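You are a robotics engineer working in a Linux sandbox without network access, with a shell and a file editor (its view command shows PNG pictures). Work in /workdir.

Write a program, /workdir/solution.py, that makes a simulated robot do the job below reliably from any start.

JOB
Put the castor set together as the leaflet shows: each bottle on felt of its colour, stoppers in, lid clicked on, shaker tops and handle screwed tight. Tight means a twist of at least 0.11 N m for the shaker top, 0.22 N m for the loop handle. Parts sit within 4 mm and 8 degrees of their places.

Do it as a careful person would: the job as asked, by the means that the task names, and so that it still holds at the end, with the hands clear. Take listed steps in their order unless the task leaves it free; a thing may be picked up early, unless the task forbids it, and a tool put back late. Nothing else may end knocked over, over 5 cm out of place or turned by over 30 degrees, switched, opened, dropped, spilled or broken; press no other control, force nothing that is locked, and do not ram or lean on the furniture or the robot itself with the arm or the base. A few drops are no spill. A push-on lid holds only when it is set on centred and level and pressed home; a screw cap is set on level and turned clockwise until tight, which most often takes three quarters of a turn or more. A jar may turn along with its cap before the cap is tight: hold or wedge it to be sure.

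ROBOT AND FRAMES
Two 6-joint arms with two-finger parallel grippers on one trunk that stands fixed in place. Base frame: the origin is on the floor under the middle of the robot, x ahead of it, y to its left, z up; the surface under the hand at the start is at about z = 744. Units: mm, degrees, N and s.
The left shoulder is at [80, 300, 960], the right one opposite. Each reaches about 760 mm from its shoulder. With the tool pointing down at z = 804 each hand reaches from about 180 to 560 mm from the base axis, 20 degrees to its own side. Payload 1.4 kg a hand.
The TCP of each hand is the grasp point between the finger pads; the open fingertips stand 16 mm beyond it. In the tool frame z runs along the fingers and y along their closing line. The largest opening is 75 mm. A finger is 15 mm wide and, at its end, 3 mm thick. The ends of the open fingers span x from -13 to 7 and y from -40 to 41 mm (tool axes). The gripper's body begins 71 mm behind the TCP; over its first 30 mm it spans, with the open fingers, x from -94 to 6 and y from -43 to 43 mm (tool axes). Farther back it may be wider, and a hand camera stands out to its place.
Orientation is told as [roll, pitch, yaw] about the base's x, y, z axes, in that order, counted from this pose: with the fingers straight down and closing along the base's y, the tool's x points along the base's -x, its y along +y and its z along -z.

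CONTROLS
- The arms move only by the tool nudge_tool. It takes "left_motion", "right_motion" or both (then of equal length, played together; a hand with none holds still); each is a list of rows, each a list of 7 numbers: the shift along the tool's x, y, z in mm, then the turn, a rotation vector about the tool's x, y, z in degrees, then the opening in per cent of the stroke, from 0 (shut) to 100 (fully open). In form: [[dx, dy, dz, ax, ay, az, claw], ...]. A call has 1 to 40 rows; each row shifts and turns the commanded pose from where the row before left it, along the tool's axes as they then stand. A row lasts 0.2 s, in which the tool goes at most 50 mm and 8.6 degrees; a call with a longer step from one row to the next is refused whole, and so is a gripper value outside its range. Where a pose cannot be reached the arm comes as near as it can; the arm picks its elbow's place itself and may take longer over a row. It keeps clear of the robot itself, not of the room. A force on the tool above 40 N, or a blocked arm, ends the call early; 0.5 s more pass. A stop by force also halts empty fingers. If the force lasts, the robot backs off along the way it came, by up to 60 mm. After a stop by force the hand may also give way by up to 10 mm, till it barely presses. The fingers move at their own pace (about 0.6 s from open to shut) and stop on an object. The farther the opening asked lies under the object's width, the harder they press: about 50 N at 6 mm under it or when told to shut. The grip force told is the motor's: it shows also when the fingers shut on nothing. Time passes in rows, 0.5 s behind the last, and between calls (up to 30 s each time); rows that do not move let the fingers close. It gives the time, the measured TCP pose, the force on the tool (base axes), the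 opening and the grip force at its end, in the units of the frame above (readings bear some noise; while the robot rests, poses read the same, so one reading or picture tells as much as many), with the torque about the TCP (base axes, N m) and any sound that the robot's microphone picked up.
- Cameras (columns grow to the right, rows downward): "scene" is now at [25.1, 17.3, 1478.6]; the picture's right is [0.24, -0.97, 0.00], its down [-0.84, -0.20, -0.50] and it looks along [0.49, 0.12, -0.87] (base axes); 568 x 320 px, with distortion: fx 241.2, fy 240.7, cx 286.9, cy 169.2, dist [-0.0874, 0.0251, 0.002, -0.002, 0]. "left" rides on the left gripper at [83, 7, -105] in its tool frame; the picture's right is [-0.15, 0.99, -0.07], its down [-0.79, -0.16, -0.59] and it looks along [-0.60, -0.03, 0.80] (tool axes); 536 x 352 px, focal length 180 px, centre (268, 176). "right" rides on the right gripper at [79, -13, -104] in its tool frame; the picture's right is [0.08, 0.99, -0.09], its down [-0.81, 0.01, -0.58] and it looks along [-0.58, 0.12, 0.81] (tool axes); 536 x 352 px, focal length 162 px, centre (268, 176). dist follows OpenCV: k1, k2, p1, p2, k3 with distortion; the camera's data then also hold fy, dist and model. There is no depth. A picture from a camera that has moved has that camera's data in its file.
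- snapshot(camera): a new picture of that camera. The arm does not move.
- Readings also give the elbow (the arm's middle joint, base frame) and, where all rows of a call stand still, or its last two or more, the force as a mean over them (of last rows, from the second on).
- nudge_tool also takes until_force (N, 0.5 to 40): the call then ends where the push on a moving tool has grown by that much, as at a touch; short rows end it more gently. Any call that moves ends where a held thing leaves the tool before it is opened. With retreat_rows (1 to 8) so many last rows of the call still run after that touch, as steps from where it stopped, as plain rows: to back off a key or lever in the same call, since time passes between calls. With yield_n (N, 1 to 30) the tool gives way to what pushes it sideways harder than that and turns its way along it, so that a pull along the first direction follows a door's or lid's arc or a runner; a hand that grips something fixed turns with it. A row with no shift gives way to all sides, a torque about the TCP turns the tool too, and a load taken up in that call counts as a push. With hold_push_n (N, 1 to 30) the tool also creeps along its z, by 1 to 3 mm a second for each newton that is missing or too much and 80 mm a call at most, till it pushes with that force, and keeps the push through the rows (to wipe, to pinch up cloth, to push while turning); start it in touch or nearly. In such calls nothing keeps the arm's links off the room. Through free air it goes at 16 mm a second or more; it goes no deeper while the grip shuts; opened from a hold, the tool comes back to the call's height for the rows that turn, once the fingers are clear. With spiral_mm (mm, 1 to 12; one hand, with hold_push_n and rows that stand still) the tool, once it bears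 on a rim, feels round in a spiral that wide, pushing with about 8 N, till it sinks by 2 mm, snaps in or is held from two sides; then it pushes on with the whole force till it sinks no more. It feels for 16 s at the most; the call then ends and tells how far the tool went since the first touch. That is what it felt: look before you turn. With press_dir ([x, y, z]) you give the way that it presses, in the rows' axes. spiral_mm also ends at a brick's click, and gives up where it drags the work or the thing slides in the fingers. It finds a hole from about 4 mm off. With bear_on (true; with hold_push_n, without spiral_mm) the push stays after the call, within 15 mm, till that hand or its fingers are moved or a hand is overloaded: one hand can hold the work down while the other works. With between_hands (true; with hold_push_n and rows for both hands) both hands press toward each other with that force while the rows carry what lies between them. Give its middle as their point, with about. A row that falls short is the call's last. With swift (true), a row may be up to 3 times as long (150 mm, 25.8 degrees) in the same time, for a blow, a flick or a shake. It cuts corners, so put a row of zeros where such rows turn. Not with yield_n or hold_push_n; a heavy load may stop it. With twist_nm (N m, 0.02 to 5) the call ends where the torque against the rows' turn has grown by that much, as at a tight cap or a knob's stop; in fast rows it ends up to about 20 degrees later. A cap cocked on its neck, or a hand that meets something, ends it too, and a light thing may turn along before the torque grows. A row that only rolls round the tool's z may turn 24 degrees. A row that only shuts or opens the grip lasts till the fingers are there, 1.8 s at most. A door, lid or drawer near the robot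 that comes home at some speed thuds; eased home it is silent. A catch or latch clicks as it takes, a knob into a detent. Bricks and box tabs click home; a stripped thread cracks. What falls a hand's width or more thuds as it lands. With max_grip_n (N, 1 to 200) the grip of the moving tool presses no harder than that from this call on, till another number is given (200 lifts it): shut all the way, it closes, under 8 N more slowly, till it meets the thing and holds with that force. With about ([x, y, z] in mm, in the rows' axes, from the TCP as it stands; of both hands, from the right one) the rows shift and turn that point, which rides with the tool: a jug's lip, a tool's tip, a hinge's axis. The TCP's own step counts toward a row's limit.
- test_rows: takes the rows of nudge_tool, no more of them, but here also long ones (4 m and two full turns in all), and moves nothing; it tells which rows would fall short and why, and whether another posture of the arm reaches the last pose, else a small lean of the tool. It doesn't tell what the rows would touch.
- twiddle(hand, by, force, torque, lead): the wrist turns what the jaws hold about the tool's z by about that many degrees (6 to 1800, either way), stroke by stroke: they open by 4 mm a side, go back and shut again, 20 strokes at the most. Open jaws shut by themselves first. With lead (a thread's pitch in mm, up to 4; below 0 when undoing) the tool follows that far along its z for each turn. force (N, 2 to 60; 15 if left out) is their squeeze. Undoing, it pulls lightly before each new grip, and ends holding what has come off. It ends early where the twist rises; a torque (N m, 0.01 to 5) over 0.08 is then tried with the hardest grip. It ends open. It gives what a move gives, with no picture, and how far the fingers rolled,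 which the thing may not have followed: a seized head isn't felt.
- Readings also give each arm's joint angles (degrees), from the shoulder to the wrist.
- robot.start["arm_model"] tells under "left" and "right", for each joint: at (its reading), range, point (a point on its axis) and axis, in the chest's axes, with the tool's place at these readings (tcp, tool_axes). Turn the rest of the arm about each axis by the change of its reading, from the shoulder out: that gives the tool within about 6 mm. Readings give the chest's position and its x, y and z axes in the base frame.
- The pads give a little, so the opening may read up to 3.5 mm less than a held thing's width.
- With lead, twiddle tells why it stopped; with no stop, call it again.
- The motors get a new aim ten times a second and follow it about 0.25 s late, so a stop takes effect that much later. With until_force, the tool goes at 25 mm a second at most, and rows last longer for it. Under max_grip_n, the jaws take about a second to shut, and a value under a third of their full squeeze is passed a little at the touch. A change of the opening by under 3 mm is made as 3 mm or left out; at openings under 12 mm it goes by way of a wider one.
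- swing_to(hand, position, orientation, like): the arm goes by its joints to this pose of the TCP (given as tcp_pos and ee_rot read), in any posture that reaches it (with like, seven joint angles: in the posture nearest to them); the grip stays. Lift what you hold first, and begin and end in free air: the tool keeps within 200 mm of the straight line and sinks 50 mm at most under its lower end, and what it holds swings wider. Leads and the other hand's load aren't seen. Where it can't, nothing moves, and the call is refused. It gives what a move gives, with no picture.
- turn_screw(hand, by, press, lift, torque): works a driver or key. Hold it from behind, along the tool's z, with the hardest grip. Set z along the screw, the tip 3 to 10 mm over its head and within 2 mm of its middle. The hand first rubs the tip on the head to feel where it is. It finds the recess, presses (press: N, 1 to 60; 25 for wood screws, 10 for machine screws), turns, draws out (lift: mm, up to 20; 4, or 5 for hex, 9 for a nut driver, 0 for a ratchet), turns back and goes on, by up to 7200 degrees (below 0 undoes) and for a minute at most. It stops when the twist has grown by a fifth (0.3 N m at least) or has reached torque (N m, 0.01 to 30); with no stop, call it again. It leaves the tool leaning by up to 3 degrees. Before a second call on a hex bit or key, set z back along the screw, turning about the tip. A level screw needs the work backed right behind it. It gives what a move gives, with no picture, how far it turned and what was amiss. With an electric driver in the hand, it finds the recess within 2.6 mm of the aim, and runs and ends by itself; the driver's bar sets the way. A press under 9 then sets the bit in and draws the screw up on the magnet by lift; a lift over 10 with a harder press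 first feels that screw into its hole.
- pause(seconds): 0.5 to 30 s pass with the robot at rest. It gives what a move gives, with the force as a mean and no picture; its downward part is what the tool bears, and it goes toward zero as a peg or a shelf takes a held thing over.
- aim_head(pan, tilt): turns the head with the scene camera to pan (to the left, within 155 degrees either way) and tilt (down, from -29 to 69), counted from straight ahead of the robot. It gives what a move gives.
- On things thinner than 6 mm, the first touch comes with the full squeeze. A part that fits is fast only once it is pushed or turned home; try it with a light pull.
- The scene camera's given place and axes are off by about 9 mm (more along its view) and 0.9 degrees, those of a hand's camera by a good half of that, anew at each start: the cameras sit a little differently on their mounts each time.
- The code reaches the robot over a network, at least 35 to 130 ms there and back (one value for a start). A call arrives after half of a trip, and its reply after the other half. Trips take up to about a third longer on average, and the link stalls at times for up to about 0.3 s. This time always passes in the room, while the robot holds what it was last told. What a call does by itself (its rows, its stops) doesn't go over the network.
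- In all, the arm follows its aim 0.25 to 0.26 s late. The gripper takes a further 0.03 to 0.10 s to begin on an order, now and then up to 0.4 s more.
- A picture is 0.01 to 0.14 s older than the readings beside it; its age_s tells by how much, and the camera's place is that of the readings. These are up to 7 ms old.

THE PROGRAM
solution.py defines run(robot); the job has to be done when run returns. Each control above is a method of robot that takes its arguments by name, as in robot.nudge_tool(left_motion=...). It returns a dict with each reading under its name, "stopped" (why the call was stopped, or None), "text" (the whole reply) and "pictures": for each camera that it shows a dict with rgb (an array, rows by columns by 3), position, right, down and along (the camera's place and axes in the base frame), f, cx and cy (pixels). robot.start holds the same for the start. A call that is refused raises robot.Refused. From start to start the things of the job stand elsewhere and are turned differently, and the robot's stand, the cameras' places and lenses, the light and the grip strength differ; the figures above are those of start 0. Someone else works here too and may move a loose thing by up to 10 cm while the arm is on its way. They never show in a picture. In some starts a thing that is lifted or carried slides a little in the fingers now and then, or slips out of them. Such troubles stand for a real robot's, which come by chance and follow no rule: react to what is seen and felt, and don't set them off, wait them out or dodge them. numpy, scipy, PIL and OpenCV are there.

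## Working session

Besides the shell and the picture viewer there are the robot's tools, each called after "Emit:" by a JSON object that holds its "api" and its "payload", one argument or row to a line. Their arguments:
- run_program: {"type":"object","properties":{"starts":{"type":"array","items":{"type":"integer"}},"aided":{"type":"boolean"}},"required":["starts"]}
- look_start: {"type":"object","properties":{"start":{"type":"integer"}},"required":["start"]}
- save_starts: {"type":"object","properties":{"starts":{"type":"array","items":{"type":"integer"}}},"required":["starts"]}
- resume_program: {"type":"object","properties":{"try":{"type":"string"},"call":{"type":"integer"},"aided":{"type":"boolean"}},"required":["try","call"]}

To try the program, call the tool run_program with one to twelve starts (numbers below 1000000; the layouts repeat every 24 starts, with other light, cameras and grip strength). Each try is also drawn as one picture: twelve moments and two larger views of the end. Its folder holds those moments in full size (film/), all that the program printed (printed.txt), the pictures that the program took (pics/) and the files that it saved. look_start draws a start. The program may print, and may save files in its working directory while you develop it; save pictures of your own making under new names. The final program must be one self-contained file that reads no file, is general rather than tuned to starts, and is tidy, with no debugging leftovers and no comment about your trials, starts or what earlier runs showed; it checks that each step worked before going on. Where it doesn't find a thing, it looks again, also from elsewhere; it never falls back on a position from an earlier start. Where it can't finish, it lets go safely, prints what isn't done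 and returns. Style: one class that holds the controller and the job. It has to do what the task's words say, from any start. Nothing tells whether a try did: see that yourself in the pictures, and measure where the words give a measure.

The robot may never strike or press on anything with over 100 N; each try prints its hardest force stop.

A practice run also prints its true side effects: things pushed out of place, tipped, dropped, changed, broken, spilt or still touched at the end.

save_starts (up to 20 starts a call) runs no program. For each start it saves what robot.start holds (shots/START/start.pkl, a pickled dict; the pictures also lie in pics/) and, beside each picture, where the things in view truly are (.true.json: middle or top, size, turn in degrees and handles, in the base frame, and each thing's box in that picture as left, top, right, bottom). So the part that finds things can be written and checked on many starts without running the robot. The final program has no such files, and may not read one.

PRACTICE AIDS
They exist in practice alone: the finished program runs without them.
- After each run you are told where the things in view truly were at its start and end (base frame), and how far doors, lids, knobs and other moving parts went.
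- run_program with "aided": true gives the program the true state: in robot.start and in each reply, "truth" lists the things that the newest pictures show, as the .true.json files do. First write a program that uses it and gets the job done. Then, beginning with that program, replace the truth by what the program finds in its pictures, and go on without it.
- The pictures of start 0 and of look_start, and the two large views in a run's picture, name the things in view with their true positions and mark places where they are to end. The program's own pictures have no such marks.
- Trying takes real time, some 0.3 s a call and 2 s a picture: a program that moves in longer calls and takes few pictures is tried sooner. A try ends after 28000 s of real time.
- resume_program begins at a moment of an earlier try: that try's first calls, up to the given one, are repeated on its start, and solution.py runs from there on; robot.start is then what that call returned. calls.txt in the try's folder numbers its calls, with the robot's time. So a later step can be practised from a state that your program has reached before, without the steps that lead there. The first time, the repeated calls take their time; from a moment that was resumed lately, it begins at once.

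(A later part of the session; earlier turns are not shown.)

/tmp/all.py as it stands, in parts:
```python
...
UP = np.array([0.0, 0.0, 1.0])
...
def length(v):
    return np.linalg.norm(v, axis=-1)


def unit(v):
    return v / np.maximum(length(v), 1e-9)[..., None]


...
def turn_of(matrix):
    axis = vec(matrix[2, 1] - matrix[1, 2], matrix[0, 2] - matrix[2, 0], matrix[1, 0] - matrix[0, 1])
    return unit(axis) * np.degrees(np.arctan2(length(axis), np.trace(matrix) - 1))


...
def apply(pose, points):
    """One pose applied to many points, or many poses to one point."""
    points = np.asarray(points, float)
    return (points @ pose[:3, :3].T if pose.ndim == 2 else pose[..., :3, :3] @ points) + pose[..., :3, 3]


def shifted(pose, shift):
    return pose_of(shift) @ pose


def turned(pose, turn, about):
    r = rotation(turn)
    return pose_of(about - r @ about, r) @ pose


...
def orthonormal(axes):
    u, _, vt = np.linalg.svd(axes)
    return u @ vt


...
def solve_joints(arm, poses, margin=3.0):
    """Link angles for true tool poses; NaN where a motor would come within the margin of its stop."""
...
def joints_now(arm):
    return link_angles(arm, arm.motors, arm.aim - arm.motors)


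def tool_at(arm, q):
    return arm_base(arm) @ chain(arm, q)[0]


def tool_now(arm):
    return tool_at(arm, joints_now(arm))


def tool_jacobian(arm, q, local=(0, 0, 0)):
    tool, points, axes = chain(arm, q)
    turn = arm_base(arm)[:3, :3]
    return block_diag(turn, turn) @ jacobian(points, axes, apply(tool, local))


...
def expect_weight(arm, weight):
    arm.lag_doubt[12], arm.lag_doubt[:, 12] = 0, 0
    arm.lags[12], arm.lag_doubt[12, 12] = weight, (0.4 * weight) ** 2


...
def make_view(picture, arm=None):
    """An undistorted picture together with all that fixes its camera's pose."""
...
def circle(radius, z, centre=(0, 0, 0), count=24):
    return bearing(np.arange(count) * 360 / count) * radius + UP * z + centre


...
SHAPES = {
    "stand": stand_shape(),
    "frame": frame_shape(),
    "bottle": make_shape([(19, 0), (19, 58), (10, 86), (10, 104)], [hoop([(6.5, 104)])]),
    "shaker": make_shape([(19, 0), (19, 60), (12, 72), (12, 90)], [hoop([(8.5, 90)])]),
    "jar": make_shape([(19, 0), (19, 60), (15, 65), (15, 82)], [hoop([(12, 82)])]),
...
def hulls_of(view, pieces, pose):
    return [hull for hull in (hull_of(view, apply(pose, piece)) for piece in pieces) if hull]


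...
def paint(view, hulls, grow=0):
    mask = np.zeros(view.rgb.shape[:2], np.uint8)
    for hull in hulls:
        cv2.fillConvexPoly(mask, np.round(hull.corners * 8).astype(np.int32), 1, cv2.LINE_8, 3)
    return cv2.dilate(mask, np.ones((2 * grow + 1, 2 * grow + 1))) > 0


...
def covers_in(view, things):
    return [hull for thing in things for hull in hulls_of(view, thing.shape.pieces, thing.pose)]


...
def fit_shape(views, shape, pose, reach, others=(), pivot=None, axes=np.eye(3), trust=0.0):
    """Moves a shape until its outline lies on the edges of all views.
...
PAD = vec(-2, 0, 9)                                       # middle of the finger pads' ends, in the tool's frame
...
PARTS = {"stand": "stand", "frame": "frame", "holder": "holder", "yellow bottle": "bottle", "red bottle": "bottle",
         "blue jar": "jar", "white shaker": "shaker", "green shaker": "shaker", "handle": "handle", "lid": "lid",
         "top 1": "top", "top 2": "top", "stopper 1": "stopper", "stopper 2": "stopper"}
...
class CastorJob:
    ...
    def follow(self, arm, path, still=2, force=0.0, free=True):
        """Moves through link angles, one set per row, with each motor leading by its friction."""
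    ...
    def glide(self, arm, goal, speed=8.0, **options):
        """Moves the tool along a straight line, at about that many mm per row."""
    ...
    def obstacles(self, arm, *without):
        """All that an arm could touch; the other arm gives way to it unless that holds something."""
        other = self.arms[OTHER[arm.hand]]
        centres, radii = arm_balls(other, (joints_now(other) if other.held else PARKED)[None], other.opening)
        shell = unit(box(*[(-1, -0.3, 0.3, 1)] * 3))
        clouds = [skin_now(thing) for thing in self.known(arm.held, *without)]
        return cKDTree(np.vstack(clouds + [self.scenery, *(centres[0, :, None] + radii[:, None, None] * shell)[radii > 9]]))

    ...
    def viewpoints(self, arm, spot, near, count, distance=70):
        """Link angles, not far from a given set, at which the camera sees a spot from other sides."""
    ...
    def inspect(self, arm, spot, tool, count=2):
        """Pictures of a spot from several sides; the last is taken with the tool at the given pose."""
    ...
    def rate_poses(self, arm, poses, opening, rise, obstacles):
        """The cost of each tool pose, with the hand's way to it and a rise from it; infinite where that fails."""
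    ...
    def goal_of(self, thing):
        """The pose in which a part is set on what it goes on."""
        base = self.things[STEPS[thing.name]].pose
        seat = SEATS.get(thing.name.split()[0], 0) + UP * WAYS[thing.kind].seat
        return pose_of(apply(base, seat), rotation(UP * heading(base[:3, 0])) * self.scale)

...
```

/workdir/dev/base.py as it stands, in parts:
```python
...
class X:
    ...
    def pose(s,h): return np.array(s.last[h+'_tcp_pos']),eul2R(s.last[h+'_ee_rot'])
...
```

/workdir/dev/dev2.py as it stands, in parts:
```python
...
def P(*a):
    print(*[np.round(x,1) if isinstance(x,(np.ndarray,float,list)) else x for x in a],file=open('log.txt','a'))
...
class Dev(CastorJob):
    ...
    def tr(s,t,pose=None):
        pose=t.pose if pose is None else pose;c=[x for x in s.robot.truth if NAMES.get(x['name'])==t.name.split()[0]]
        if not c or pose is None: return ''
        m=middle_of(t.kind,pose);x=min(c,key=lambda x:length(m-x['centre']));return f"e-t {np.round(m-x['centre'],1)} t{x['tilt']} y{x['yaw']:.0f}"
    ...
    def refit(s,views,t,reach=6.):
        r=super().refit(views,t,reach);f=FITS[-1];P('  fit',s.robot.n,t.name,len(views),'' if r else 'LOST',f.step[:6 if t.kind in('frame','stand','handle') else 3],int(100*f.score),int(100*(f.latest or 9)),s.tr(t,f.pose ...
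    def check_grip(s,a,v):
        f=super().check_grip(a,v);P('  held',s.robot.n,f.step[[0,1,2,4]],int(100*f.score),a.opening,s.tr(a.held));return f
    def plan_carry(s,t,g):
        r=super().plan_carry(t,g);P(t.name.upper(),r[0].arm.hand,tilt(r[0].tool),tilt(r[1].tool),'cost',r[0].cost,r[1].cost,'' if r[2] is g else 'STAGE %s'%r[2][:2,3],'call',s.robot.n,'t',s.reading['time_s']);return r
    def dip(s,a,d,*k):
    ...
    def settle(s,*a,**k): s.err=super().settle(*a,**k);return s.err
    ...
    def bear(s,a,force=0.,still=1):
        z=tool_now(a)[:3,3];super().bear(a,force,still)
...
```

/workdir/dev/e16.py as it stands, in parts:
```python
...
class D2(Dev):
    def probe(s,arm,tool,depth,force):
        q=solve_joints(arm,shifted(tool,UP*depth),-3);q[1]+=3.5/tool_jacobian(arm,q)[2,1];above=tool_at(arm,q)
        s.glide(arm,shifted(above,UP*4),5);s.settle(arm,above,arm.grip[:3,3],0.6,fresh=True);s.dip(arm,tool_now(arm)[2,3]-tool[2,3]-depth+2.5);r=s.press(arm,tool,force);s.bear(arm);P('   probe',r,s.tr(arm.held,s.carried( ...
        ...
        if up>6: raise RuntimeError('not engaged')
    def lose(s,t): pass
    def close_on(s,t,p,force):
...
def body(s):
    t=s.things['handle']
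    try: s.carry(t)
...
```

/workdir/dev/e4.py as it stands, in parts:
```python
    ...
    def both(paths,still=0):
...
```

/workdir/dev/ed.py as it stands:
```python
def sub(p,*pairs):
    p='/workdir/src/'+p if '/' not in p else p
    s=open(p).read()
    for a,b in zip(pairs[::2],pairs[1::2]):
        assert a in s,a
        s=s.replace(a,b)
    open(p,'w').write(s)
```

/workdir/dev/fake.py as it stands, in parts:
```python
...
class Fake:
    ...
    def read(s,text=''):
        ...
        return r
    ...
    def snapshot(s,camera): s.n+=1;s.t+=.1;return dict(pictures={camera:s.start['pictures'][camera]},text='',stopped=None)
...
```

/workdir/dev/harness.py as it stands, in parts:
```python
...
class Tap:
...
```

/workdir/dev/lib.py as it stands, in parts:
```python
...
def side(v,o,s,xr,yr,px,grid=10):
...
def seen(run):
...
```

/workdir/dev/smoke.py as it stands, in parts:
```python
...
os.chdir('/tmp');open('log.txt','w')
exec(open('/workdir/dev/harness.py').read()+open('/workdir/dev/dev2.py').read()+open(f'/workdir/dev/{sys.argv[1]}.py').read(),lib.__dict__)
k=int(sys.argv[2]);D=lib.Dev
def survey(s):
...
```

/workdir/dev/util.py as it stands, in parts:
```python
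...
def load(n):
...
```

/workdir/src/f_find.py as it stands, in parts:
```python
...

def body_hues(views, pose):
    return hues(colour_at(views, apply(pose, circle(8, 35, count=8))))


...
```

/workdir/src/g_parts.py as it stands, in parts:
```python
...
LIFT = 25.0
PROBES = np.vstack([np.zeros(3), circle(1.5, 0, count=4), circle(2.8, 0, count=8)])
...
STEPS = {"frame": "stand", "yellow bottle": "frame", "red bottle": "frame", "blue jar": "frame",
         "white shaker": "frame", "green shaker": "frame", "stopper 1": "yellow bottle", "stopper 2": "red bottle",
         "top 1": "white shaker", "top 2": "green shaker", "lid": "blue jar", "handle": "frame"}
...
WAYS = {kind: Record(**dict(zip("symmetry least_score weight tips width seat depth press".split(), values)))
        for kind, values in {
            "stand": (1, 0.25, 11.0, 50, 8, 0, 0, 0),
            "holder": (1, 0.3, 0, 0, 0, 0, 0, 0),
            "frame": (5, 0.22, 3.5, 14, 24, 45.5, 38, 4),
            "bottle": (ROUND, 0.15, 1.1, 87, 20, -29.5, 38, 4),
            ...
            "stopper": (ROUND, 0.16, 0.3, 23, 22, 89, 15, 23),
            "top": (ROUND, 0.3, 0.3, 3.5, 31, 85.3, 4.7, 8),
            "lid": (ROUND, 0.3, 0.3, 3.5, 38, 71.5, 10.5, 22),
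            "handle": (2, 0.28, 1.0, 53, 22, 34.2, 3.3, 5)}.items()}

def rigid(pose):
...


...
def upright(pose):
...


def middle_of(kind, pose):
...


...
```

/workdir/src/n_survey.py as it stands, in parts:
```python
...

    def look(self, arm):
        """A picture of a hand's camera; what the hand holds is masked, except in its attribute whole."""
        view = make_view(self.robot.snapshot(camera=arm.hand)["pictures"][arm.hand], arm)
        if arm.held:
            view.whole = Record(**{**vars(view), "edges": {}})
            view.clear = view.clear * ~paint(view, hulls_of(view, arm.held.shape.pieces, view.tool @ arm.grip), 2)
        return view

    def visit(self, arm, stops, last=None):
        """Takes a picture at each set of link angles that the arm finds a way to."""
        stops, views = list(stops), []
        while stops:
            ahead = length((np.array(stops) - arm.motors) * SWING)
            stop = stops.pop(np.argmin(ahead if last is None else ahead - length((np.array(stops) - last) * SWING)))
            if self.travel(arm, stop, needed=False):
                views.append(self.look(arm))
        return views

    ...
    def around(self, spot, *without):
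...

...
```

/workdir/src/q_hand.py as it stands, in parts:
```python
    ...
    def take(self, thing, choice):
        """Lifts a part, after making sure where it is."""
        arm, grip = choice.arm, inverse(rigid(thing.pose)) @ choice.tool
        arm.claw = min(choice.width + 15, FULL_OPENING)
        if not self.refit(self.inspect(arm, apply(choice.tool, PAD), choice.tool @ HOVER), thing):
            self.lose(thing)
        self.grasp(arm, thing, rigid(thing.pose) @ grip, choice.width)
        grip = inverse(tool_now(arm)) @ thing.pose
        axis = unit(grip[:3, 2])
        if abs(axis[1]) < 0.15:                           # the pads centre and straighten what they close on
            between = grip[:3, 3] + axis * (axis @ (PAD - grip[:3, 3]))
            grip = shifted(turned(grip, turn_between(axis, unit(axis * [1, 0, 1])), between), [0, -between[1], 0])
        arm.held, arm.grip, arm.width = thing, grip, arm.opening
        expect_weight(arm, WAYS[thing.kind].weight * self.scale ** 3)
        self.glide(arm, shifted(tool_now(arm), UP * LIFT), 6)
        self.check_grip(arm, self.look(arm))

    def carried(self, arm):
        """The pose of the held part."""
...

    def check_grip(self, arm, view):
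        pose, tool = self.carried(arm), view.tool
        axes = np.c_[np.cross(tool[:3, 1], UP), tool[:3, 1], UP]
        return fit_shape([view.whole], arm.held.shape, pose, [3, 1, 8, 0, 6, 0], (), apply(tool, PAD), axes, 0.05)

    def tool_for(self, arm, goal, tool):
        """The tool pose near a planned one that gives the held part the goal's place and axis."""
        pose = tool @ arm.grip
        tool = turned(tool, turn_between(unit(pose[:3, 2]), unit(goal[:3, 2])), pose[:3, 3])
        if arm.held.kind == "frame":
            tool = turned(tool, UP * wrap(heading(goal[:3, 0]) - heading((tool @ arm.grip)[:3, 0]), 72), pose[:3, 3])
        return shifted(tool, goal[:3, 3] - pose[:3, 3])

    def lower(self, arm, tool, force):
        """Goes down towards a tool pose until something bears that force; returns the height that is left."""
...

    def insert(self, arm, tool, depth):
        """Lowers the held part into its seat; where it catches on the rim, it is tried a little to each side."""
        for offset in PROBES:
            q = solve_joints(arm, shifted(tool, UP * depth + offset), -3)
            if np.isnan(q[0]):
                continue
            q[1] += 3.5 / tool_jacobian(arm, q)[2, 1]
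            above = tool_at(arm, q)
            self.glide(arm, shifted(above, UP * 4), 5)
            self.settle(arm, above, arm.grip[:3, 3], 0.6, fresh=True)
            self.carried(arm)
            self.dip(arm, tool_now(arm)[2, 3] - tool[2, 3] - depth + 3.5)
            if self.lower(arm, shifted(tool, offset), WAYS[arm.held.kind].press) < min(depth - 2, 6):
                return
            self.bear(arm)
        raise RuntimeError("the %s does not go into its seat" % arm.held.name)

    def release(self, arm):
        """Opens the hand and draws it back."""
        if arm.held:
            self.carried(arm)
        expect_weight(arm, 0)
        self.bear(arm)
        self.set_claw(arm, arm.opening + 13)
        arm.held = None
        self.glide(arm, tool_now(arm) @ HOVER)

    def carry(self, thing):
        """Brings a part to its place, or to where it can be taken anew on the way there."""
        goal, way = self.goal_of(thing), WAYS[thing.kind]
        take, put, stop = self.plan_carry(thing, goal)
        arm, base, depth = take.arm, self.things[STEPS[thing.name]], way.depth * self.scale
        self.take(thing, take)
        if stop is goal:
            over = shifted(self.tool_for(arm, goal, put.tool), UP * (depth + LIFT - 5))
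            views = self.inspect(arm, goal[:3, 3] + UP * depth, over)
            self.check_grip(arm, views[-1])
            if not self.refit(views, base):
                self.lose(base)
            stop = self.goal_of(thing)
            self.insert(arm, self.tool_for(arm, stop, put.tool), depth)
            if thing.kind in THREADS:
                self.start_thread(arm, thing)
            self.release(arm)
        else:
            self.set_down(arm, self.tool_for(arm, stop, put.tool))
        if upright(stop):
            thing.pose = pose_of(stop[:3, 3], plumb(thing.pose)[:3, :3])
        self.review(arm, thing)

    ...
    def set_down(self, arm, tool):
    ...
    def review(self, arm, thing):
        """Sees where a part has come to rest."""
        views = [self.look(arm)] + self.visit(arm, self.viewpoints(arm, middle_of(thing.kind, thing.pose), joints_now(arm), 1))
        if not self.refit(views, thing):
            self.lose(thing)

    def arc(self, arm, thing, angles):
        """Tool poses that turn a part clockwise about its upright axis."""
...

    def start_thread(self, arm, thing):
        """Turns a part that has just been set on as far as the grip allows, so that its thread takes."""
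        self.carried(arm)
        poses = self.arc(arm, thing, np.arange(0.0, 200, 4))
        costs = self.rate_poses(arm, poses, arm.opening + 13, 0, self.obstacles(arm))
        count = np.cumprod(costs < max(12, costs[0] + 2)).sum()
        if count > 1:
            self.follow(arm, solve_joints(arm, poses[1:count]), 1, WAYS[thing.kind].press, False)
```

View /workdir/v.png

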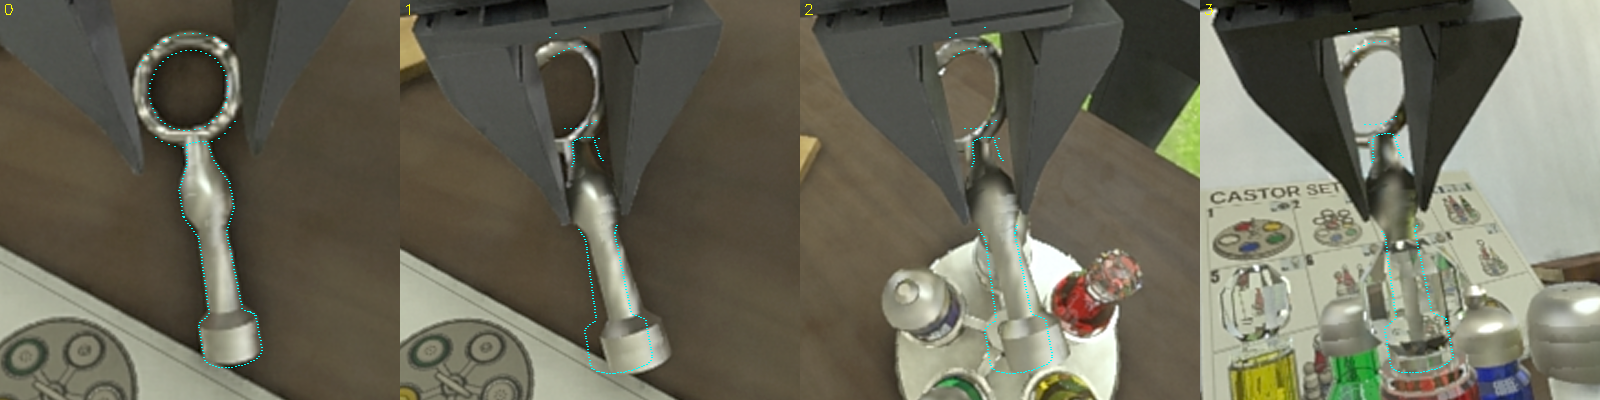

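```bash
cd /workdir/dev; export OPENBLAS_NUM_THREADS=1; cat > t.py <<'E'
from ed import sub
s=open('/workdir/src/n_survey.py').read();i=s.index('    def look(');j=s.index('    def visit(')
sub('n_survey.py',s[i:j],'''    def look(self, arm):
        """A picture of a hand's camera; what the hand holds is masked, except in its attribute in_hand."""
        view = make_view(self.robot.snapshot(camera=arm.hand)["pictures"][arm.hand], arm)
        if arm.held:
            split_view(view, arm.held.shape, view.tool @ arm.grip, self.around(view.tool[:3, 3]))
        return view

''')
sub('f_find.py','def body_hues(','''def split_view(view, shape, pose, others):
    """Masks a held part in a view, and adds a view of that part in the tool's frame."""
    hulls, depth = hulls_of(view, shape.pieces, pose), length(pose[:3, 3] - view.pose[:3, 3])
    hidden = paint(view, [hull for hull in covers_in(view, others) if hull.depth < depth])
    view.in_hand = Record(**{**vars(view), "edges": {}, "pose": inverse(view.tool) @ view.pose, "clear": view.clear * ~hidden})
    view.clear = view.clear * ~paint(view, hulls, 2)


def fit_in_hand(views, kind, grip):
    """Fits a part that may have slid or swung between the pads.  Its attribute before scores the grip as given."""
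    views, shape, axis = [view.in_hand for view in views], SHAPES[kind], unit(grip[:3, 2])
    axes = np.eye(3) if abs(axis[1]) > 0.3 else orthonormal(np.c_[np.cross([0, 1, 0], axis), [0, 1, 0], axis])
    loose = {"handle": (12, 12, 30), "frame": (3, 10, 4)}.get(kind, (3, 14, 0))
    near = fit_shape(views, shape, grip, [1.2, 0.8, 1.2], (), PAD, axes)
    fit = fit_shape(views, shape, grip, [4, 1.5, 12, *loose], (), PAD, axes, 0.04)
    fit.before = near.score
    return fit


def body_hues(''')
E
python3 t.py; cat > a35.py <<'E'
from lib import *
import collections
R=np.random.default_rng(0);res=collections.defaultdict(list)
for run in sys.argv[1:]:
    V=seen(run);groups=[]
    for v in V.values():
        if not v.held: groups.append([]);continue
        if not groups: groups.append([])
        groups[-1].append(v);split_view(v,SHAPES[PARTS[v.held]],v.tool@v.grip,[Record(shape=SHAPES[PARTS[n]],pose=p) for n,p in v.poses.items() if n!=v.held and p is not None and length(p[:2,3]-v.tool[:2,3])<190])
    for g in groups:
        if len(g)<2: continue
        kind=PARTS[g[0].held];G=g[0].grip;A=orthonormal(np.c_[np.cross([0,1,0],G[:3,2]),[0,1,0],G[:3,2]]);o=''
        for vs in (g[:1],g[1:]):
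            f=fit_in_hand(vs,kind,G);o+=' | %2d %2d %s'%(100*f.before,100*f.score,np.round((f.pose-G)[:3,3]@A).astype(int))
            G2=shifted(turned(G,[0,R.uniform(-8,8),0],PAD),A[:,2]*R.uniform(-7,7))
            f=fit_in_hand(vs,kind,G2);o+=' p%s %2d %2d %s'%(np.round((G2-G)[:3,3]@A).astype(int)[[0,2]],100*f.before,100*f.score,np.round((f.pose-G)[:3,3]@A).astype(int))
        print(kind[:4],o.replace('[ ','[').replace('  ',' '))
E
time python3 a35.py 023_start2 023_start10 026_start0 028_start0 030_start0
```

```text
fram  | 58 59 [0 1 0] p[-1 -3] 38 59 [0 1 0] | 47 48 [0 1 0] p[3 -7] 23 47 [0 1 0]
bott  | 54 55 [1 -1 1] p[-8 6] 27 55 [1 -1 1] | 52 54 [1 0 1] p[-3 3] 42 54 [1 0 1]
bott  | 55 57 [6 -1 0] p[-1 6] 34 56 [1 0 0] | 50 51 [1 0 0] p[-8 -6] 14 51 [1 0 0]
jar  | 38 43 [8 0 -1] p[-7 -6] 12 42 [3 0 -2] | 43 50 [3 0 -1] p[-5 -4] 16 50 [3 0 -1]
shak  | 66 74 [1 0 0] p[-8 1] 35 75 [1 0 0] | 53 57 [2 0 -1] p[5 -1] 43 57 [2 0 -1]
shak  | 49 54 [2 1 -1] p[11 -5] 28 54 [2 1 0] | 53 57 [2 1 -1] p[-4 2] 30 57 [2 1 -1]
stop  | 18 29 [2 1 -2] p[-1 -2] 16 28 [2 1 -2] | 18 19 [2 1 -2] p[-4 7] 4 18 [0 1 0]
fram  | 61 62 [0 0 0] p[-1 2] 47 62 [0 0 0] | 51 51 [0 0 0] p[-1 -1] 43 51 [0 0 0]
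bott  | 46 54 [7 1 2] p[10 4] 47 54 [9 -1 0] | 42 47 [2 1 0] p[-1 -3] 33 46 [2 1 0]
bott  | 33 35 [3 0 -1] p[0 5] 30 34 [2 -1 1] | 40 44 [2 -1 1] p[-11 -1] 20 45 [3 -1 0]
jar  | 41 43 [1 0 0] p[-1 -2] 37 42 [2 0 -3] | 43 45 [2 0 -3] p[-2 -2] 33 45 [2 0 -3]
shak  | 71 71 [1 1 -1] p[2 6] 39 71 [1 1 -1] | 63 64 [1 1 0] p[6 2] 48 64 [1 1 0]
shak  | 42 47 [2 0 -2] p[9 5] 26 48 [2 0 -2] | 46 50 [2 0 -2] p[-6 -3] 28 50 [2 -1 -3]
stop  | 36 40 [2 0 -2] p[-3 -6] 11 38 [3 0 -3] | 23 23 [1 0 -1] p[1 -5] 16 24 [2 0 -1]
stop  | 14 18 [2 -1 -1] p[0 4] 14 17 [1 -1 0] | 31 35 [4 0 -1] p[3 -6] 0 36 [6 0 -1]
stop  | 41 43 [2 0 1] p[1 -4] 9 42 [2 0 1] | 24 24 [2 0 1] p[4 1] 25 24 [4 0 1]
stop  | 29 29 [2 0 0] p[2 2] 26 29 [2 0 1] | 26 29 [4 0 0] p[3 6] 8 29 [4 0 0]
top  | 49 58 [-1 1 2] p[0 -5] 9 59 [0 1 2] | 40 40 [-1 1 2] p[0 6] 19 39 [-1 1 2]
top  | 52 59 [-1 0 2] p[0 6] 11 60 [-1 0 2] | 49 52 [0 1 1] p[0 -1] 46 51 [0 1 1]
lid  | 36 32 [-2  0 -12] p[0 7] 12 36 [0 0 -1] | 39 38 [1 1 -1] p[-2 0] 33 39 [0 1 -1]
hand  | 35 46 [1 0 -3] p[-5 0] 42 46 [-3 -1 -2] | 29 37 [3 -1 -3] p[-1 4] 17 38 [3 -1 -3]
hand  | 48 49 [-3 1 0] p[2 3] 35 49 [-2 1 0] | 39 38 [1 0 -1] p[-4 6] 18 38 [-1 1 -1]
hand  | 20 53 [-3 -7 0] p[7 4] 15 53 [-3 -7 0] | 24 29 [-6 -1 1] p[-8 7] 15 28 [-7 -1 1]
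real	0m18.834s
user	0m18.862s
sys	0m0.570s
```

```bash
cd /workdir/dev; export OPENBLAS_NUM_THREADS=1; cat > t.py <<'E'
from ed import sub
def cut(f,a,b):
    s=open('/workdir/src/'+f).read();i=s.index(a);return s[i:s.index(b,i)] if b else s[i:]
sub('f_find.py',cut('f_find.py','def fit_in_hand','def body_hues'),'''def fit_in_hand(views, kind, grip):
    """How a part sits between the pads.  The simplest account that fits is taken: as before, slid, or swung too."""
    views, axis = [view.in_hand for view in views], unit(grip[:3, 2])
    axes = np.eye(3) if abs(axis[1]) > 0.3 else orthonormal(np.c_[np.cross([0, 1, 0], axis), [0, 1, 0], axis])
    skew_, roll = {"handle": (12, 30), "frame": (2, 4)}.get(kind, (1, 0))
    fits = [fit_shape(views, SHAPES[kind], grip, reach, (), PAD, axes, 0.02)
            for reach in ([1.2, 0.8, 1.2], [1, 0.8, 12, skew_, 0, roll], [4, 1.5, 12, skew_, 14, roll])]
    fits[0].pose = grip
    enough = (0.9 if kind == "handle" else 0.85) * max(fit.score for fit in fits) - 0.03
    return next(fit for fit in fits[kind == "handle":] + fits if fit.score > enough or fit.score < 0.05)


''')
sub('g_parts.py',cut('g_parts.py','PROBES','ROUND ='),'''PROBES = np.vstack([np.zeros(3), circle(2.0, 0, count=6), circle(4.0, 0, count=12)])
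THREADS = ("top", "handle")
''')
sub('q_hand.py','self.check_grip(arm, self.look(arm))','self.check_grip(arm, [self.look(arm)])',
cut('q_hand.py','    def check_grip','    def tool_for'),'''    def check_grip(self, arm, views):
        self.carried(arm)
        arm.grip = fit_in_hand(views, arm.held.kind, arm.grip).pose

''',cut('q_hand.py','    def insert','    def release'),'''    def probe(self, arm, tool, depth, force):
        """Sets the held part just over a seat of that depth and lowers it; returns the height that is left."""
        q = solve_joints(arm, shifted(tool, UP * depth), -3)
        if np.isnan(q[0]):
            raise RuntimeError("a pose is out of reach")
        q[1] += 3.5 / tool_jacobian(arm, q)[2, 1]
        above = tool_at(arm, q)
        self.glide(arm, shifted(above, UP * 4), 5)
        self.settle(arm, above, arm.grip[:3, 3], 0.6, fresh=True)
        self.carried(arm)
        self.dip(arm, tool_now(arm)[2, 3] - tool[2, 3] - depth + 3)
        left = self.lower(arm, tool, force)
        self.bear(arm)
        return left

    def insert(self, arm, tool, offsets):
        """Lowers the held part into its seat; where it catches on the rim, it is tried a little to each side."""
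        thing, way = arm.held, WAYS[arm.held.kind]
        depth = way.depth * self.scale
        if thing.kind in THREADS:                         # these seats are so shallow that the rim is felt first
            tool = shifted(tool, UP * (self.probe(arm, shifted(tool, 5.5 * tool[:3, 1]), depth, way.press) - depth))
        for offset in offsets:
            if self.probe(arm, shifted(tool, offset), depth, way.press) < min(depth / 2, 6):
                if thing.kind not in THREADS or self.start_thread(arm, thing):
                    return True
        return False

    def seat(self, arm, planned):
        """Puts the held part on what it goes on, after a close look at both."""
        thing = arm.held
        base, depth = self.things[STEPS[thing.name]], WAYS[thing.kind].depth * self.scale
        for offsets in (PROBES[:7], PROBES):
            goal = self.goal_of(thing)
            over = shifted(self.tool_for(arm, goal, planned), UP * (depth + LIFT - 5))
            views = self.inspect(arm, goal[:3, 3] + UP * depth, over)
            self.check_grip(arm, views)
            if not self.refit(views, base):
                self.lose(base)
            if self.insert(arm, self.tool_for(arm, self.goal_of(thing), planned), offsets):
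                return self.release(arm)
            self.glide(arm, over)
        raise RuntimeError("the %s does not go into its seat" % thing.name)

''',cut('q_hand.py','        goal, way = self.goal_of','        if upright(stop)'),'''        goal = self.goal_of(thing)
        take, put, stop = self.plan_carry(thing, goal)
        arm = take.arm
        self.take(thing, take)
        if stop is goal:
            self.seat(arm, put.tool)
        else:
            self.set_down(arm, self.tool_for(arm, stop, put.tool))
''',cut('q_hand.py','        views = [self.look(arm)] + self.visit','        if not'),'''        stops = self.viewpoints(arm, middle_of(thing.kind, thing.pose), joints_now(arm), 1, 60 + thing.shape.height / 2)
        views = [self.look(arm)] + self.visit(arm, stops)
''',cut('q_hand.py','    def start_thread',None),'''    def start_thread(self, arm, thing):
        """Turns a part that has just been set on as far as the grip allows.  Returns whether it can be let go."""
        self.carried(arm)
        poses = self.arc(arm, thing, np.arange(0.0, 200, 4))
        costs = self.rate_poses(arm, poses, arm.opening + 13, 0, self.obstacles(arm))
        path = solve_joints(arm, poses[:max(np.cumprod(costs < max(15, costs[0] + 2)).sum(), 1)], -3)
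        self.follow(arm, path, 1, 6, False)
        if thing.kind != "handle":
            return True
        tool = tool_now(arm)                              # the handle would topple unless a light pull shows it fast
        self.glide(arm, shifted(tool, UP * 12), 4, free=False)
        fast = tool_now(arm)[2, 3] < tool[2, 3] + 5
        if fast:
            self.glide(arm, tool, 4, free=False)
        else:
            self.follow(arm, path[::-1] + joints_now(arm) - path[-1])
        return fast

''','        expect_weight(arm, 0)\n        self.bear(arm)','        expect_weight(arm, 0)\n        self.bear(arm, still=0)')
sub('g_parts.py','85.3, 4.7, 8)','85.3, 4.7, 4)','34.2, 3.3, 5)','34.2, 3.3, 4)')
sub('/workdir/dev/dev2.py',"f=super().check_grip(a,v);P('  held',s.robot.n,f.step[[0,1,2,4]],int(100*f.score),a.opening,s.tr(a.held));return f",
"g=a.grip;super().check_grip(a,v);P('  held',s.robot.n,'' if g is a.grip else 'MOVED %s %s'%((a.grip-g)[:3,3].round(1),turn_of(rigid(a.grip)[:3,:3]@rigid(g)[:3,:3].T).round()),a.opening,s.tr(a.held,s.carried(a)))")
s=open('e16.py').read();i=s.index('    def probe');j=s.index('    def lose');open('e16.py','w').write(s[:i]+"    def start_thread(s,*a): r=super().start_thread(*a);P('  thread',r,s.tr(a[1],s.carried(a[0])));return r\n"+s[j:])
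E
python3 t.py; sed -n '2,3p' t.py >> ed.py; (cat e16.py; cat <<'E'
def main(robot):
    s=D2(Tap(robot));s.survey()
    for n in list(STEPS)[:11]: s.things[n].pose=s.goal_of(s.things[n])
    p=D2.probe;c=itertools.count();D2.probe=lambda *a:p(*a)*0+3*(next(c)==0)
    t=D2.start_thread;d=itertools.count();D2.start_thread=lambda *a:t(*a) or next(d)
    global strokes;o=strokes;strokes=lambda s,t,n,*a:o(s,t,2,*a);body(s)
E
) > e16s.py; timeout 550 python3 smoke.py e16s 0 8; cd .. && ./mk.sh e16
```

```text
HANDLE left -32 60 cost 16.7 5.5  call 10 t 23.3
CHECKPOINT handle call 57 t 130.2
 stroke handle left 50 142.5 8.2 57
 stroke handle left 40 82.5 55.2 73
CHECKPOINT end call 86 t 181.3
real 33.369300842285156 sim 181.29999999999856 calls 86
1848 solution.py
```

Emit:
{"api": "resume_program", "payload": {
  "try": "026_start0",
  "call": 568,
  "aided": true
}}

```text
start 0: the program crashed; ended at 1867 s after 326 calls; force stops 0; side effects: castor handle is still touched; picture: runs/031_start0/film.png
truly, at the start (base frame, mm): castor stand middle [485.0, 175.0, 788.0], turned 105.0 degrees; bottle frame middle [377.0, -186.0, 759.0], turned 10.0 degrees; red vinegar bottle middle [384.0, 407.0, 800.0], turned 62.0 degrees; yellow oil bottle middle [278.0, 338.0, 800.0], turned -9.0 degrees; green pepper shaker middle [431.0, 451.0, 792.0], turned 131.0 degrees; white salt shaker middle [252.0, 416.0, 792.0], turned 66.0 degrees; blue mustard jar middle [616.0, 405.0, 788.0], turned -3.0 degrees; glass stopper middle [642.0, -122.0, 767.0], turned 47.0 degrees; glass stopper middle [503.0, -217.0, 767.0], turned -47.0 degrees; shaker top middle [411.0, -61.0, 756.0], turned 122.0 degrees; shaker top middle [324.0, -51.0, 756.0], turned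 -51.0 degrees; mustard lid middle [336.0, 132.0, 761.0], turned -24.0 degrees; loop handle middle [619.0, -1.0, 755.0], turned -53.0 degrees; stopper holder middle [605.0, -198.0, 759.0], turned -52.0 degrees
truly, at the end (base frame, mm): castor stand middle [485.0, 175.0, 788.0], turned 105.0 degrees; bottle frame middle [488.0, 171.0, 808.0], turned 33.0 degrees; red vinegar bottle middle [430.0, 196.0, 817.0], turned 30.0 degrees; yellow oil bottle middle [488.0, 234.0, 817.0], turned -26.0 degrees; green pepper shaker middle [541.0, 191.0, 809.0], turned 83.0 degrees; white salt shaker middle [448.0, 130.0, 809.0], turned -16.0 degrees; blue mustard jar middle [518.0, 126.0, 805.0], turned -34.0 degrees; glass stopper middle [430.0, 196.0, 880.0], turned 74.0 degrees; glass stopper middle [488.0, 234.0, 880.0], turned -4.0 degrees; shaker top middle [448.0, 130.0, 866.0], turned 30.0 degrees; shaker top middle [541.0, 191.0, 866.0], turned -83.0 degrees; mustard lid middle [518.0, 126.0, 856.0], turned -20.0 degrees; loop handle middle [485.0, 175.0, 898.0], turned 145.0 degrees; leaflet middle [786.0, 94.0, 876.0], turned -85.0 degrees
Traceback (most recent call last):
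  File "solution.py", line 1820, in run
    def run(robot): main(robot)
                    ~~~~^^^^^^^
  File "solution.py", line 1848, in main
    def main(robot): body(restore(D2,robot,'026_start0','lid'))
                     ~~~~^^^^^^^^^^^^^^^^^^^^^^^^^^^^^^^^^^^^^^
  File "solution.py", line 1847, in body
    save(s,'handle');strokes(s,t,24,25,lambda k:2,6,2);save(s,'end')
                     ~~~~~~~^^^^^^^^^^^^^^^^^^^^^^^^^^
  File "solution.py", line 1834, in strokes
    p=s.plan_stroke(t);a=p.arm;s.close_on(t,p,force);T=s.arc(a,t,np.arange(0,p.turn+1,3.75));out=[];big=0
                               ~~~~~~~~~~^^^^^^^^^^^
  File "solution.py", line 1831, in close_on
    a=p.arm;a.claw=min(p.width+15,75);s.travel(a,p.tool@HOVER);s.look(a);s.grasp(a,t,p.tool,p.width,force)
                                                                         ~~~~~~~^^^^^^^^^^^^^^^^^^^^^^^^^^
  File "solution.py", line 1582, in grasp
    raise RuntimeError("the hand does not get to the %s" % thing.name)
RuntimeError: the hand does not get to the handle
```

```bash
cd /workdir; cut -c1-330 runs/031_start0/log.txt | sed -n '2,$p'; tail -5 runs/031_start0/printed.txt
```

```text
  fit 574 handle 3  [ 0.   0.1 -0.  -0.1  0.   0.4] 43 59 e-t [ 0.5  2.4 -0.4] t92 y-53
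  held 580 MOVED [1.3 2.  0.8] [-9.  0. -4.] 21.7 e-t [1.6 3.7 0.8] t93 y-54
  held 586 MOVED [-0.2  0.1  0.3] [1. 0. 1.] 21.7 e-t [-1.5  2.1 -0.7] t1 y59
  fit 586 frame 3  [-1.3 -0.   0.3  0.   0.  -0.6] 35 39 e-t [-4.8  6.9  0.8] t0 y33
  dip 593 None 6.9 4.7 [-4.8  1.6  3.9] settled [ 0.3 -0.1 -0.4]
  press 1,-0,2.6:3 1,-1,2.4:5 21.4
  dip 602 None 6.2 4.7 [-2.8  1.3 -0.3] settled [-0.1 -0.2  0.3]
  press 1,-1,0.0:4 1,-1,-0.1:6 1,-1,-0.1:8 21.7
  thread True e-t [-0.4  2.7 -1.1] t0 y-12
  fit 615 handle 2  [ 0.  -1.8 -0.4  0.   0.  -0. ] 36 35 e-t [-0.5  1.1 -0. ] t0 y-11
CHECKPOINT handle call 615 t 1293.9
 stroke handle left 40 75.0 8.2 615
    2 74.7 0.06/0.13 o6 y-30,105 z904 | 0.18/0.12 o6 y-52,105 z904 | 0.14/0.11 o6 y-74,105 z904 | 0.04/0.09 o6 y-82,105 z904
      yaw -81.6 e-t [-0.5  1.1 -0.4] t0 y-82
 stroke handle left 40 90.0 55.2 631
    2 89.3 0.19/0.13 o54 y-104,105 z904 | 0.10/0.12 o54 y-127,105 z904 | 0.11/0.10 o54 y-149,105 z903 | 0.20/0.10 o54 y-171,105 z903
      yaw -170.9 e-t [-0.5  1.1  0.2] t0 y-171
 stroke handle left 40 90.0 8.2 644
    2 89.5 0.16/0.15 o6 y167,105 z903 | 0.11/0.12 o6 y145,105 z903 | 0.20/0.13 o6 y123,105 z903 | 0.13/0.12 o6 y100,105 z903
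      yaw 99.6 e-t [-0.5  1.1 -0.3] t0 y99
 stroke handle left 40 90.0 55.2 657
    2 89.2 0.14/0.12 o55 y78,105 z903 | 0.15/0.13 o55 y55,105 z903 | 0.06/0.08 o55 y32,105 z903 | 0.18/0.09 o55 y10,105 z903
      yaw 10.4 e-t [-0.5  1.1 -0.7] t0 y10
 stroke handle left 30 90.0 8.2 670
    2 89.3 0.10/0.15 o6 y-12,105 z903 | 0.17/0.14 o6 y-34,105 z903 | 0.11/0.12 o6 y-57,105 z902 | 0.13/0.13 o6 y-80,105 z902
      yaw -78.9 e-t [-0.5  1.1 -0.2] t0 y-80
 stroke handle left 30 90.0 55.2 683
    2 89.7 0.14/0.13 o54 y-102,105 z902 | 0.14/0.14 o54 y-124,105 z902 | 0.21/0.10 o54 y-146,105 z902 | 0.05/0.10 o54 y-169,105 z902
      yaw -168.7 e-t [-0.5  1.1 -0.6] t0 y-170
 stroke handle left 30 90.0 8.2 696
    2 89.3 0.11/0.12 o6 y169,105 z902 | 0.19/0.16 o6 y147,105 z902 | 0.19/0.12 o6 y124,105 z902 | 0.13/0.12 o6 y102,105 z902
      yaw 102.0 e-t [-0.5  1.1 -1.1] t0 y101
 stroke handle left 40 97.5 55.2 709
    2 96.8 0.08/0.14 o54 y79,105 z902 | 0.17/0.12 o54 y57,105 z902 | 0.18/0.14 o54 y35,105 z901 | 0.17/0.09 o54 y12,105 z901 | 0.20/0.10 o54 y5,105 z901
      yaw 5.2 e-t [-0.5  1.1 -0.6] t0 y5
 stroke handle left 40 90.0 8.2 723
    2 89.2 0.07/0.14 o6 y-17,105 z901 | 0.15/0.14 o6 y-39,105 z901 | 0.14/0.15 o6 y-62,105 z901 | 0.24/0.15 o6 y-84,105 z901
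      yaw -84.0 e-t [-0.5  1.1 -1. ] t0 y-84
 stroke handle left 40 90.0 55.2 736
    2 89.2 0.01/0.14 o54 y-107,105 z901 | 0.04/0.12 o54 y-129,105 z901 | 0.07/0.12 o54 y-152,105 z901 | 0.22/0.13 o54 y-174,105 z901
      yaw -173.2 e-t [-0.5  1.1 -1.4] t0 y-174
 stroke handle left 40 90.0 8.2 749
    2 89.3 0.09/0.13 o6 y165,105 z901 | 0.12/0.14 o6 y142,105 z901 | 0.11/0.12 o6 y120,105 z900 | 0.17/0.10 o6 y97,105 z900
      yaw 97.5 e-t [-0.5  1.1 -0.9] t0 y97
 stroke handle left 40 90.0 55.2 762
    2 89.1 0.20/0.14 o54 y76,105 z900 | 0.19/0.14 o54 y53,105 z900 | 0.17/0.13 o54 y31,105 z900 | 0.29/0.08 o54 y8,105 z900
      yaw 8.4 e-t [-0.5  1.1 -1.3] t0 y8
 stroke handle left 30 90.0 8.2 778
    2 89.4 0.08/0.12 o6 y-14,105 z900 | 0.06/0.13 o6 y-37,105 z900 | 0.14/0.11 o6 y-59,105 z900 | 0.13/0.13 o6 y-81,105 z900
      yaw -81.0 e-t [-0.5  1.1 -1.8] t0 y-82
 stroke handle left 30 90.0 55.2 791
    2 89.7 0.13/0.11 o54 y-103,105 z900 | 0.13/0.15 o54 y-126,105 z900 | 0.10/0.08 o54 y-149,105 z899 | 0.05/0.10 o54 y-171,105 z899
      yaw -170.7 e-t [-0.5  1.1 -1.2] t0 y-171
 stroke handle left 30 90.0 8.2 804
    2 89.3 0.09/0.13 o6 y167,105 z899 | 0.16/0.14 o6 y145,105 z899 | 0.10/0.13 o6 y122,105 z899 | 0.13/0.10 o6 y99,105 z899
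      yaw 99.9 e-t [-0.5  1.1 -1.3] t0 y99
 stroke handle left 30 90.0 55.2 817
    2 89.3 0.11/0.11 o54 y77,105 z899 | 0.08/0.12 o54 y55,105 z899 | 0.16/0.11 o54 y33,105 z899 | 0.16/0.14 o54 y10,105 z899
      yaw 10.7 e-t [-0.5  1.1 -1.3] t0 y10
 stroke handle left 30 90.0 8.2 830
    2 89.2 0.14/0.08 o6 y-12,105 z899 | 0.16/0.14 o6 y-34,105 z899 | 0.12/0.10 o6 y-57,105 z898 | 0.17/0.07 o6 y-79,105 z898
      yaw -78.5 e-t [-0.5  1.1 -0.3] t0 y-79
 stroke handle left 40 97.5 55.2 844
    2 96.8 0.17/0.12 o54 y-101,105 z898 | 0.16/0.12 o54 y-124,105 z898 | 0.15/0.06 o54 y-146,105 z898 | 0.10/0.09 o54 y-169,105 z898 | 0.18/0.11 o54 y-176,105 z898
      yaw -175.4 e-t [-0.5  1.1 -0.3] t0 y-176
 stroke handle left 40 90.0 8.2 859
    2 42.2 0.17/0.14 o6 y163,105 z898 | 0.62/0.58 o6 y144,105 z898
      yaw 142.5 e-t [-0.5  1.1 -0.3] t0 y144
 stroke handle left 40 135.0 55.2 870
   !! 877 stopped in row 7 (left hand): the held thing left the tool; the commanded pose is now the measured one left joints allow a turn about the tool's z of: [170.0, -70.0] | stops so far: 1 | stopped in row 7 (left hand): the held thing left the tool; the commanded pose is now the measured one
    2 131.8 -0.30/-0.01 o0 y145,105 z898 | 0.12/0.11 o0 y145,105 z898 | 0.07/0.11 o0 y145,105 z898 | -0.02/0.13 o0 y145,105 z898 | 0.05/0.07 o0 y145,105 z898 | 0.09/0.01 o0 y145,105 z898
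      yaw 10.7 e-t [-0.5  1.1 -0.3] t0 y145
 stroke handle left 30 90.0 8.2 887
    a=p.arm;a.claw=min(p.width+15,75);s.travel(a,p.tool@HOVER);s.look(a);s.grasp(a,t,p.tool,p.width,force)
                                                                         ~~~~~~~^^^^^^^^^^^^^^^^^^^^^^^^^^
  File "solution.py", line 1582, in grasp
    raise RuntimeError("the hand does not get to the %s" % thing.name)
RuntimeError: the hand does not get to the handle
```

```bash
cd /workdir/dev; export OPENBLAS_NUM_THREADS=1; grep -l 'lag6\|tz' e*.py; ls -d ../runs/01[4-9]*; cat > t.py <<'E'
from lib import *
for r in ('028','031'):
    D=pickle.load(open(f'/workdir/runs/{r}_start0/data.pkl','rb'));rows=[]
    for d in D:
        a=d['arm'];T=tool_now(a);tc=d['M'][2]+np.cross(T[:3,3]-apply(T,PAD),d['F'])[2]/1000
        rows.append([d['M'][2],tc,(a.aim-a.motors)[5],*d['F'],*d['M'][:2]])
    rows=np.array(rows)
    for sl in ((slice(0,23),slice(25,40)) if r=='028' else (slice(0,74),)): print(r,rows[sl].mean(0).round(3),rows[sl].std(0)[:3]*100)
    if r=='028': print(rows[21:40])
E
python3 t.py
```

```text
e10.py
e11.py
e9.py
../runs/014_start0
../runs/015_start0
../runs/016_start0
../runs/017_start0
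../runs/018_start0
../runs/019_start0
028 [ 0.1   0.11 -1.25  0.01 -0.03 13.93  0.02 -0.03] [ 2.17  2.3  12.48]
028 [ 0.26  0.27 -2.45 -0.57  0.29 12.65  0.02 -0.01] [ 4.61  4.59 21.62]
[[ 0.06  0.06 -1.5   3.3   0.5  18.5  -0.01  0.12]
 [ 0.11  0.1  -1.16  2.6  -0.9  13.   -0.03  0.1 ]
 [ 0.22  0.24 -1.82 -4.1   1.9  12.6   0.   -0.24]
 [ 0.14  0.16 -1.97 -3.8   2.9  13.4  -0.27 -0.07]
 [ 0.24  0.25 -2.23  3.1  -1.2  11.3   0.12  0.16]
 [ 0.29  0.29 -2.43  3.3  -1.1  13.6   0.13  0.03]
 [ 0.26  0.27 -2.4  -3.9   1.3  14.4  -0.03 -0.14]
 [ 0.28  0.29 -2.82 -3.2   1.1  13.4   0.04 -0.14]
 [ 0.21  0.23 -2.45 -5.1   2.4  13.9  -0.1  -0.14]
 [ 0.24  0.25 -2.22  3.   -0.8  12.3   0.1   0.02]
 [ 0.27  0.27 -2.63  3.4  -1.8  13.2   0.09 -0.02]
 [ 0.27  0.27 -2.53  0.   -0.3   9.7   0.04 -0.03]
 [ 0.3   0.31 -2.47 -3.2   1.2  14.   -0.04 -0.04]
 [ 0.4   0.41 -2.98 -2.7   2.2  15.7  -0.02  0.15]
 [ 0.22  0.23 -2.36  3.1  -0.9  10.7   0.11  0.01]
 [ 0.27  0.27 -2.4   2.8  -1.4  12.3   0.1   0.07]
 [ 0.22  0.22 -2.14 -1.5   1.    7.5  -0.01 -0.07]
 [ 0.21  0.22 -2.34 -3.6   1.2  13.6  -0.08 -0.06]
 [ 0.25  0.26 -2.3  -4.    1.4  14.2  -0.13  0.09]]
031 [ 0.12  0.15 -1.65 -3.53 -0.55  0.8   0.03  0.01] [ 2.11  1.92 20.8 ]
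```

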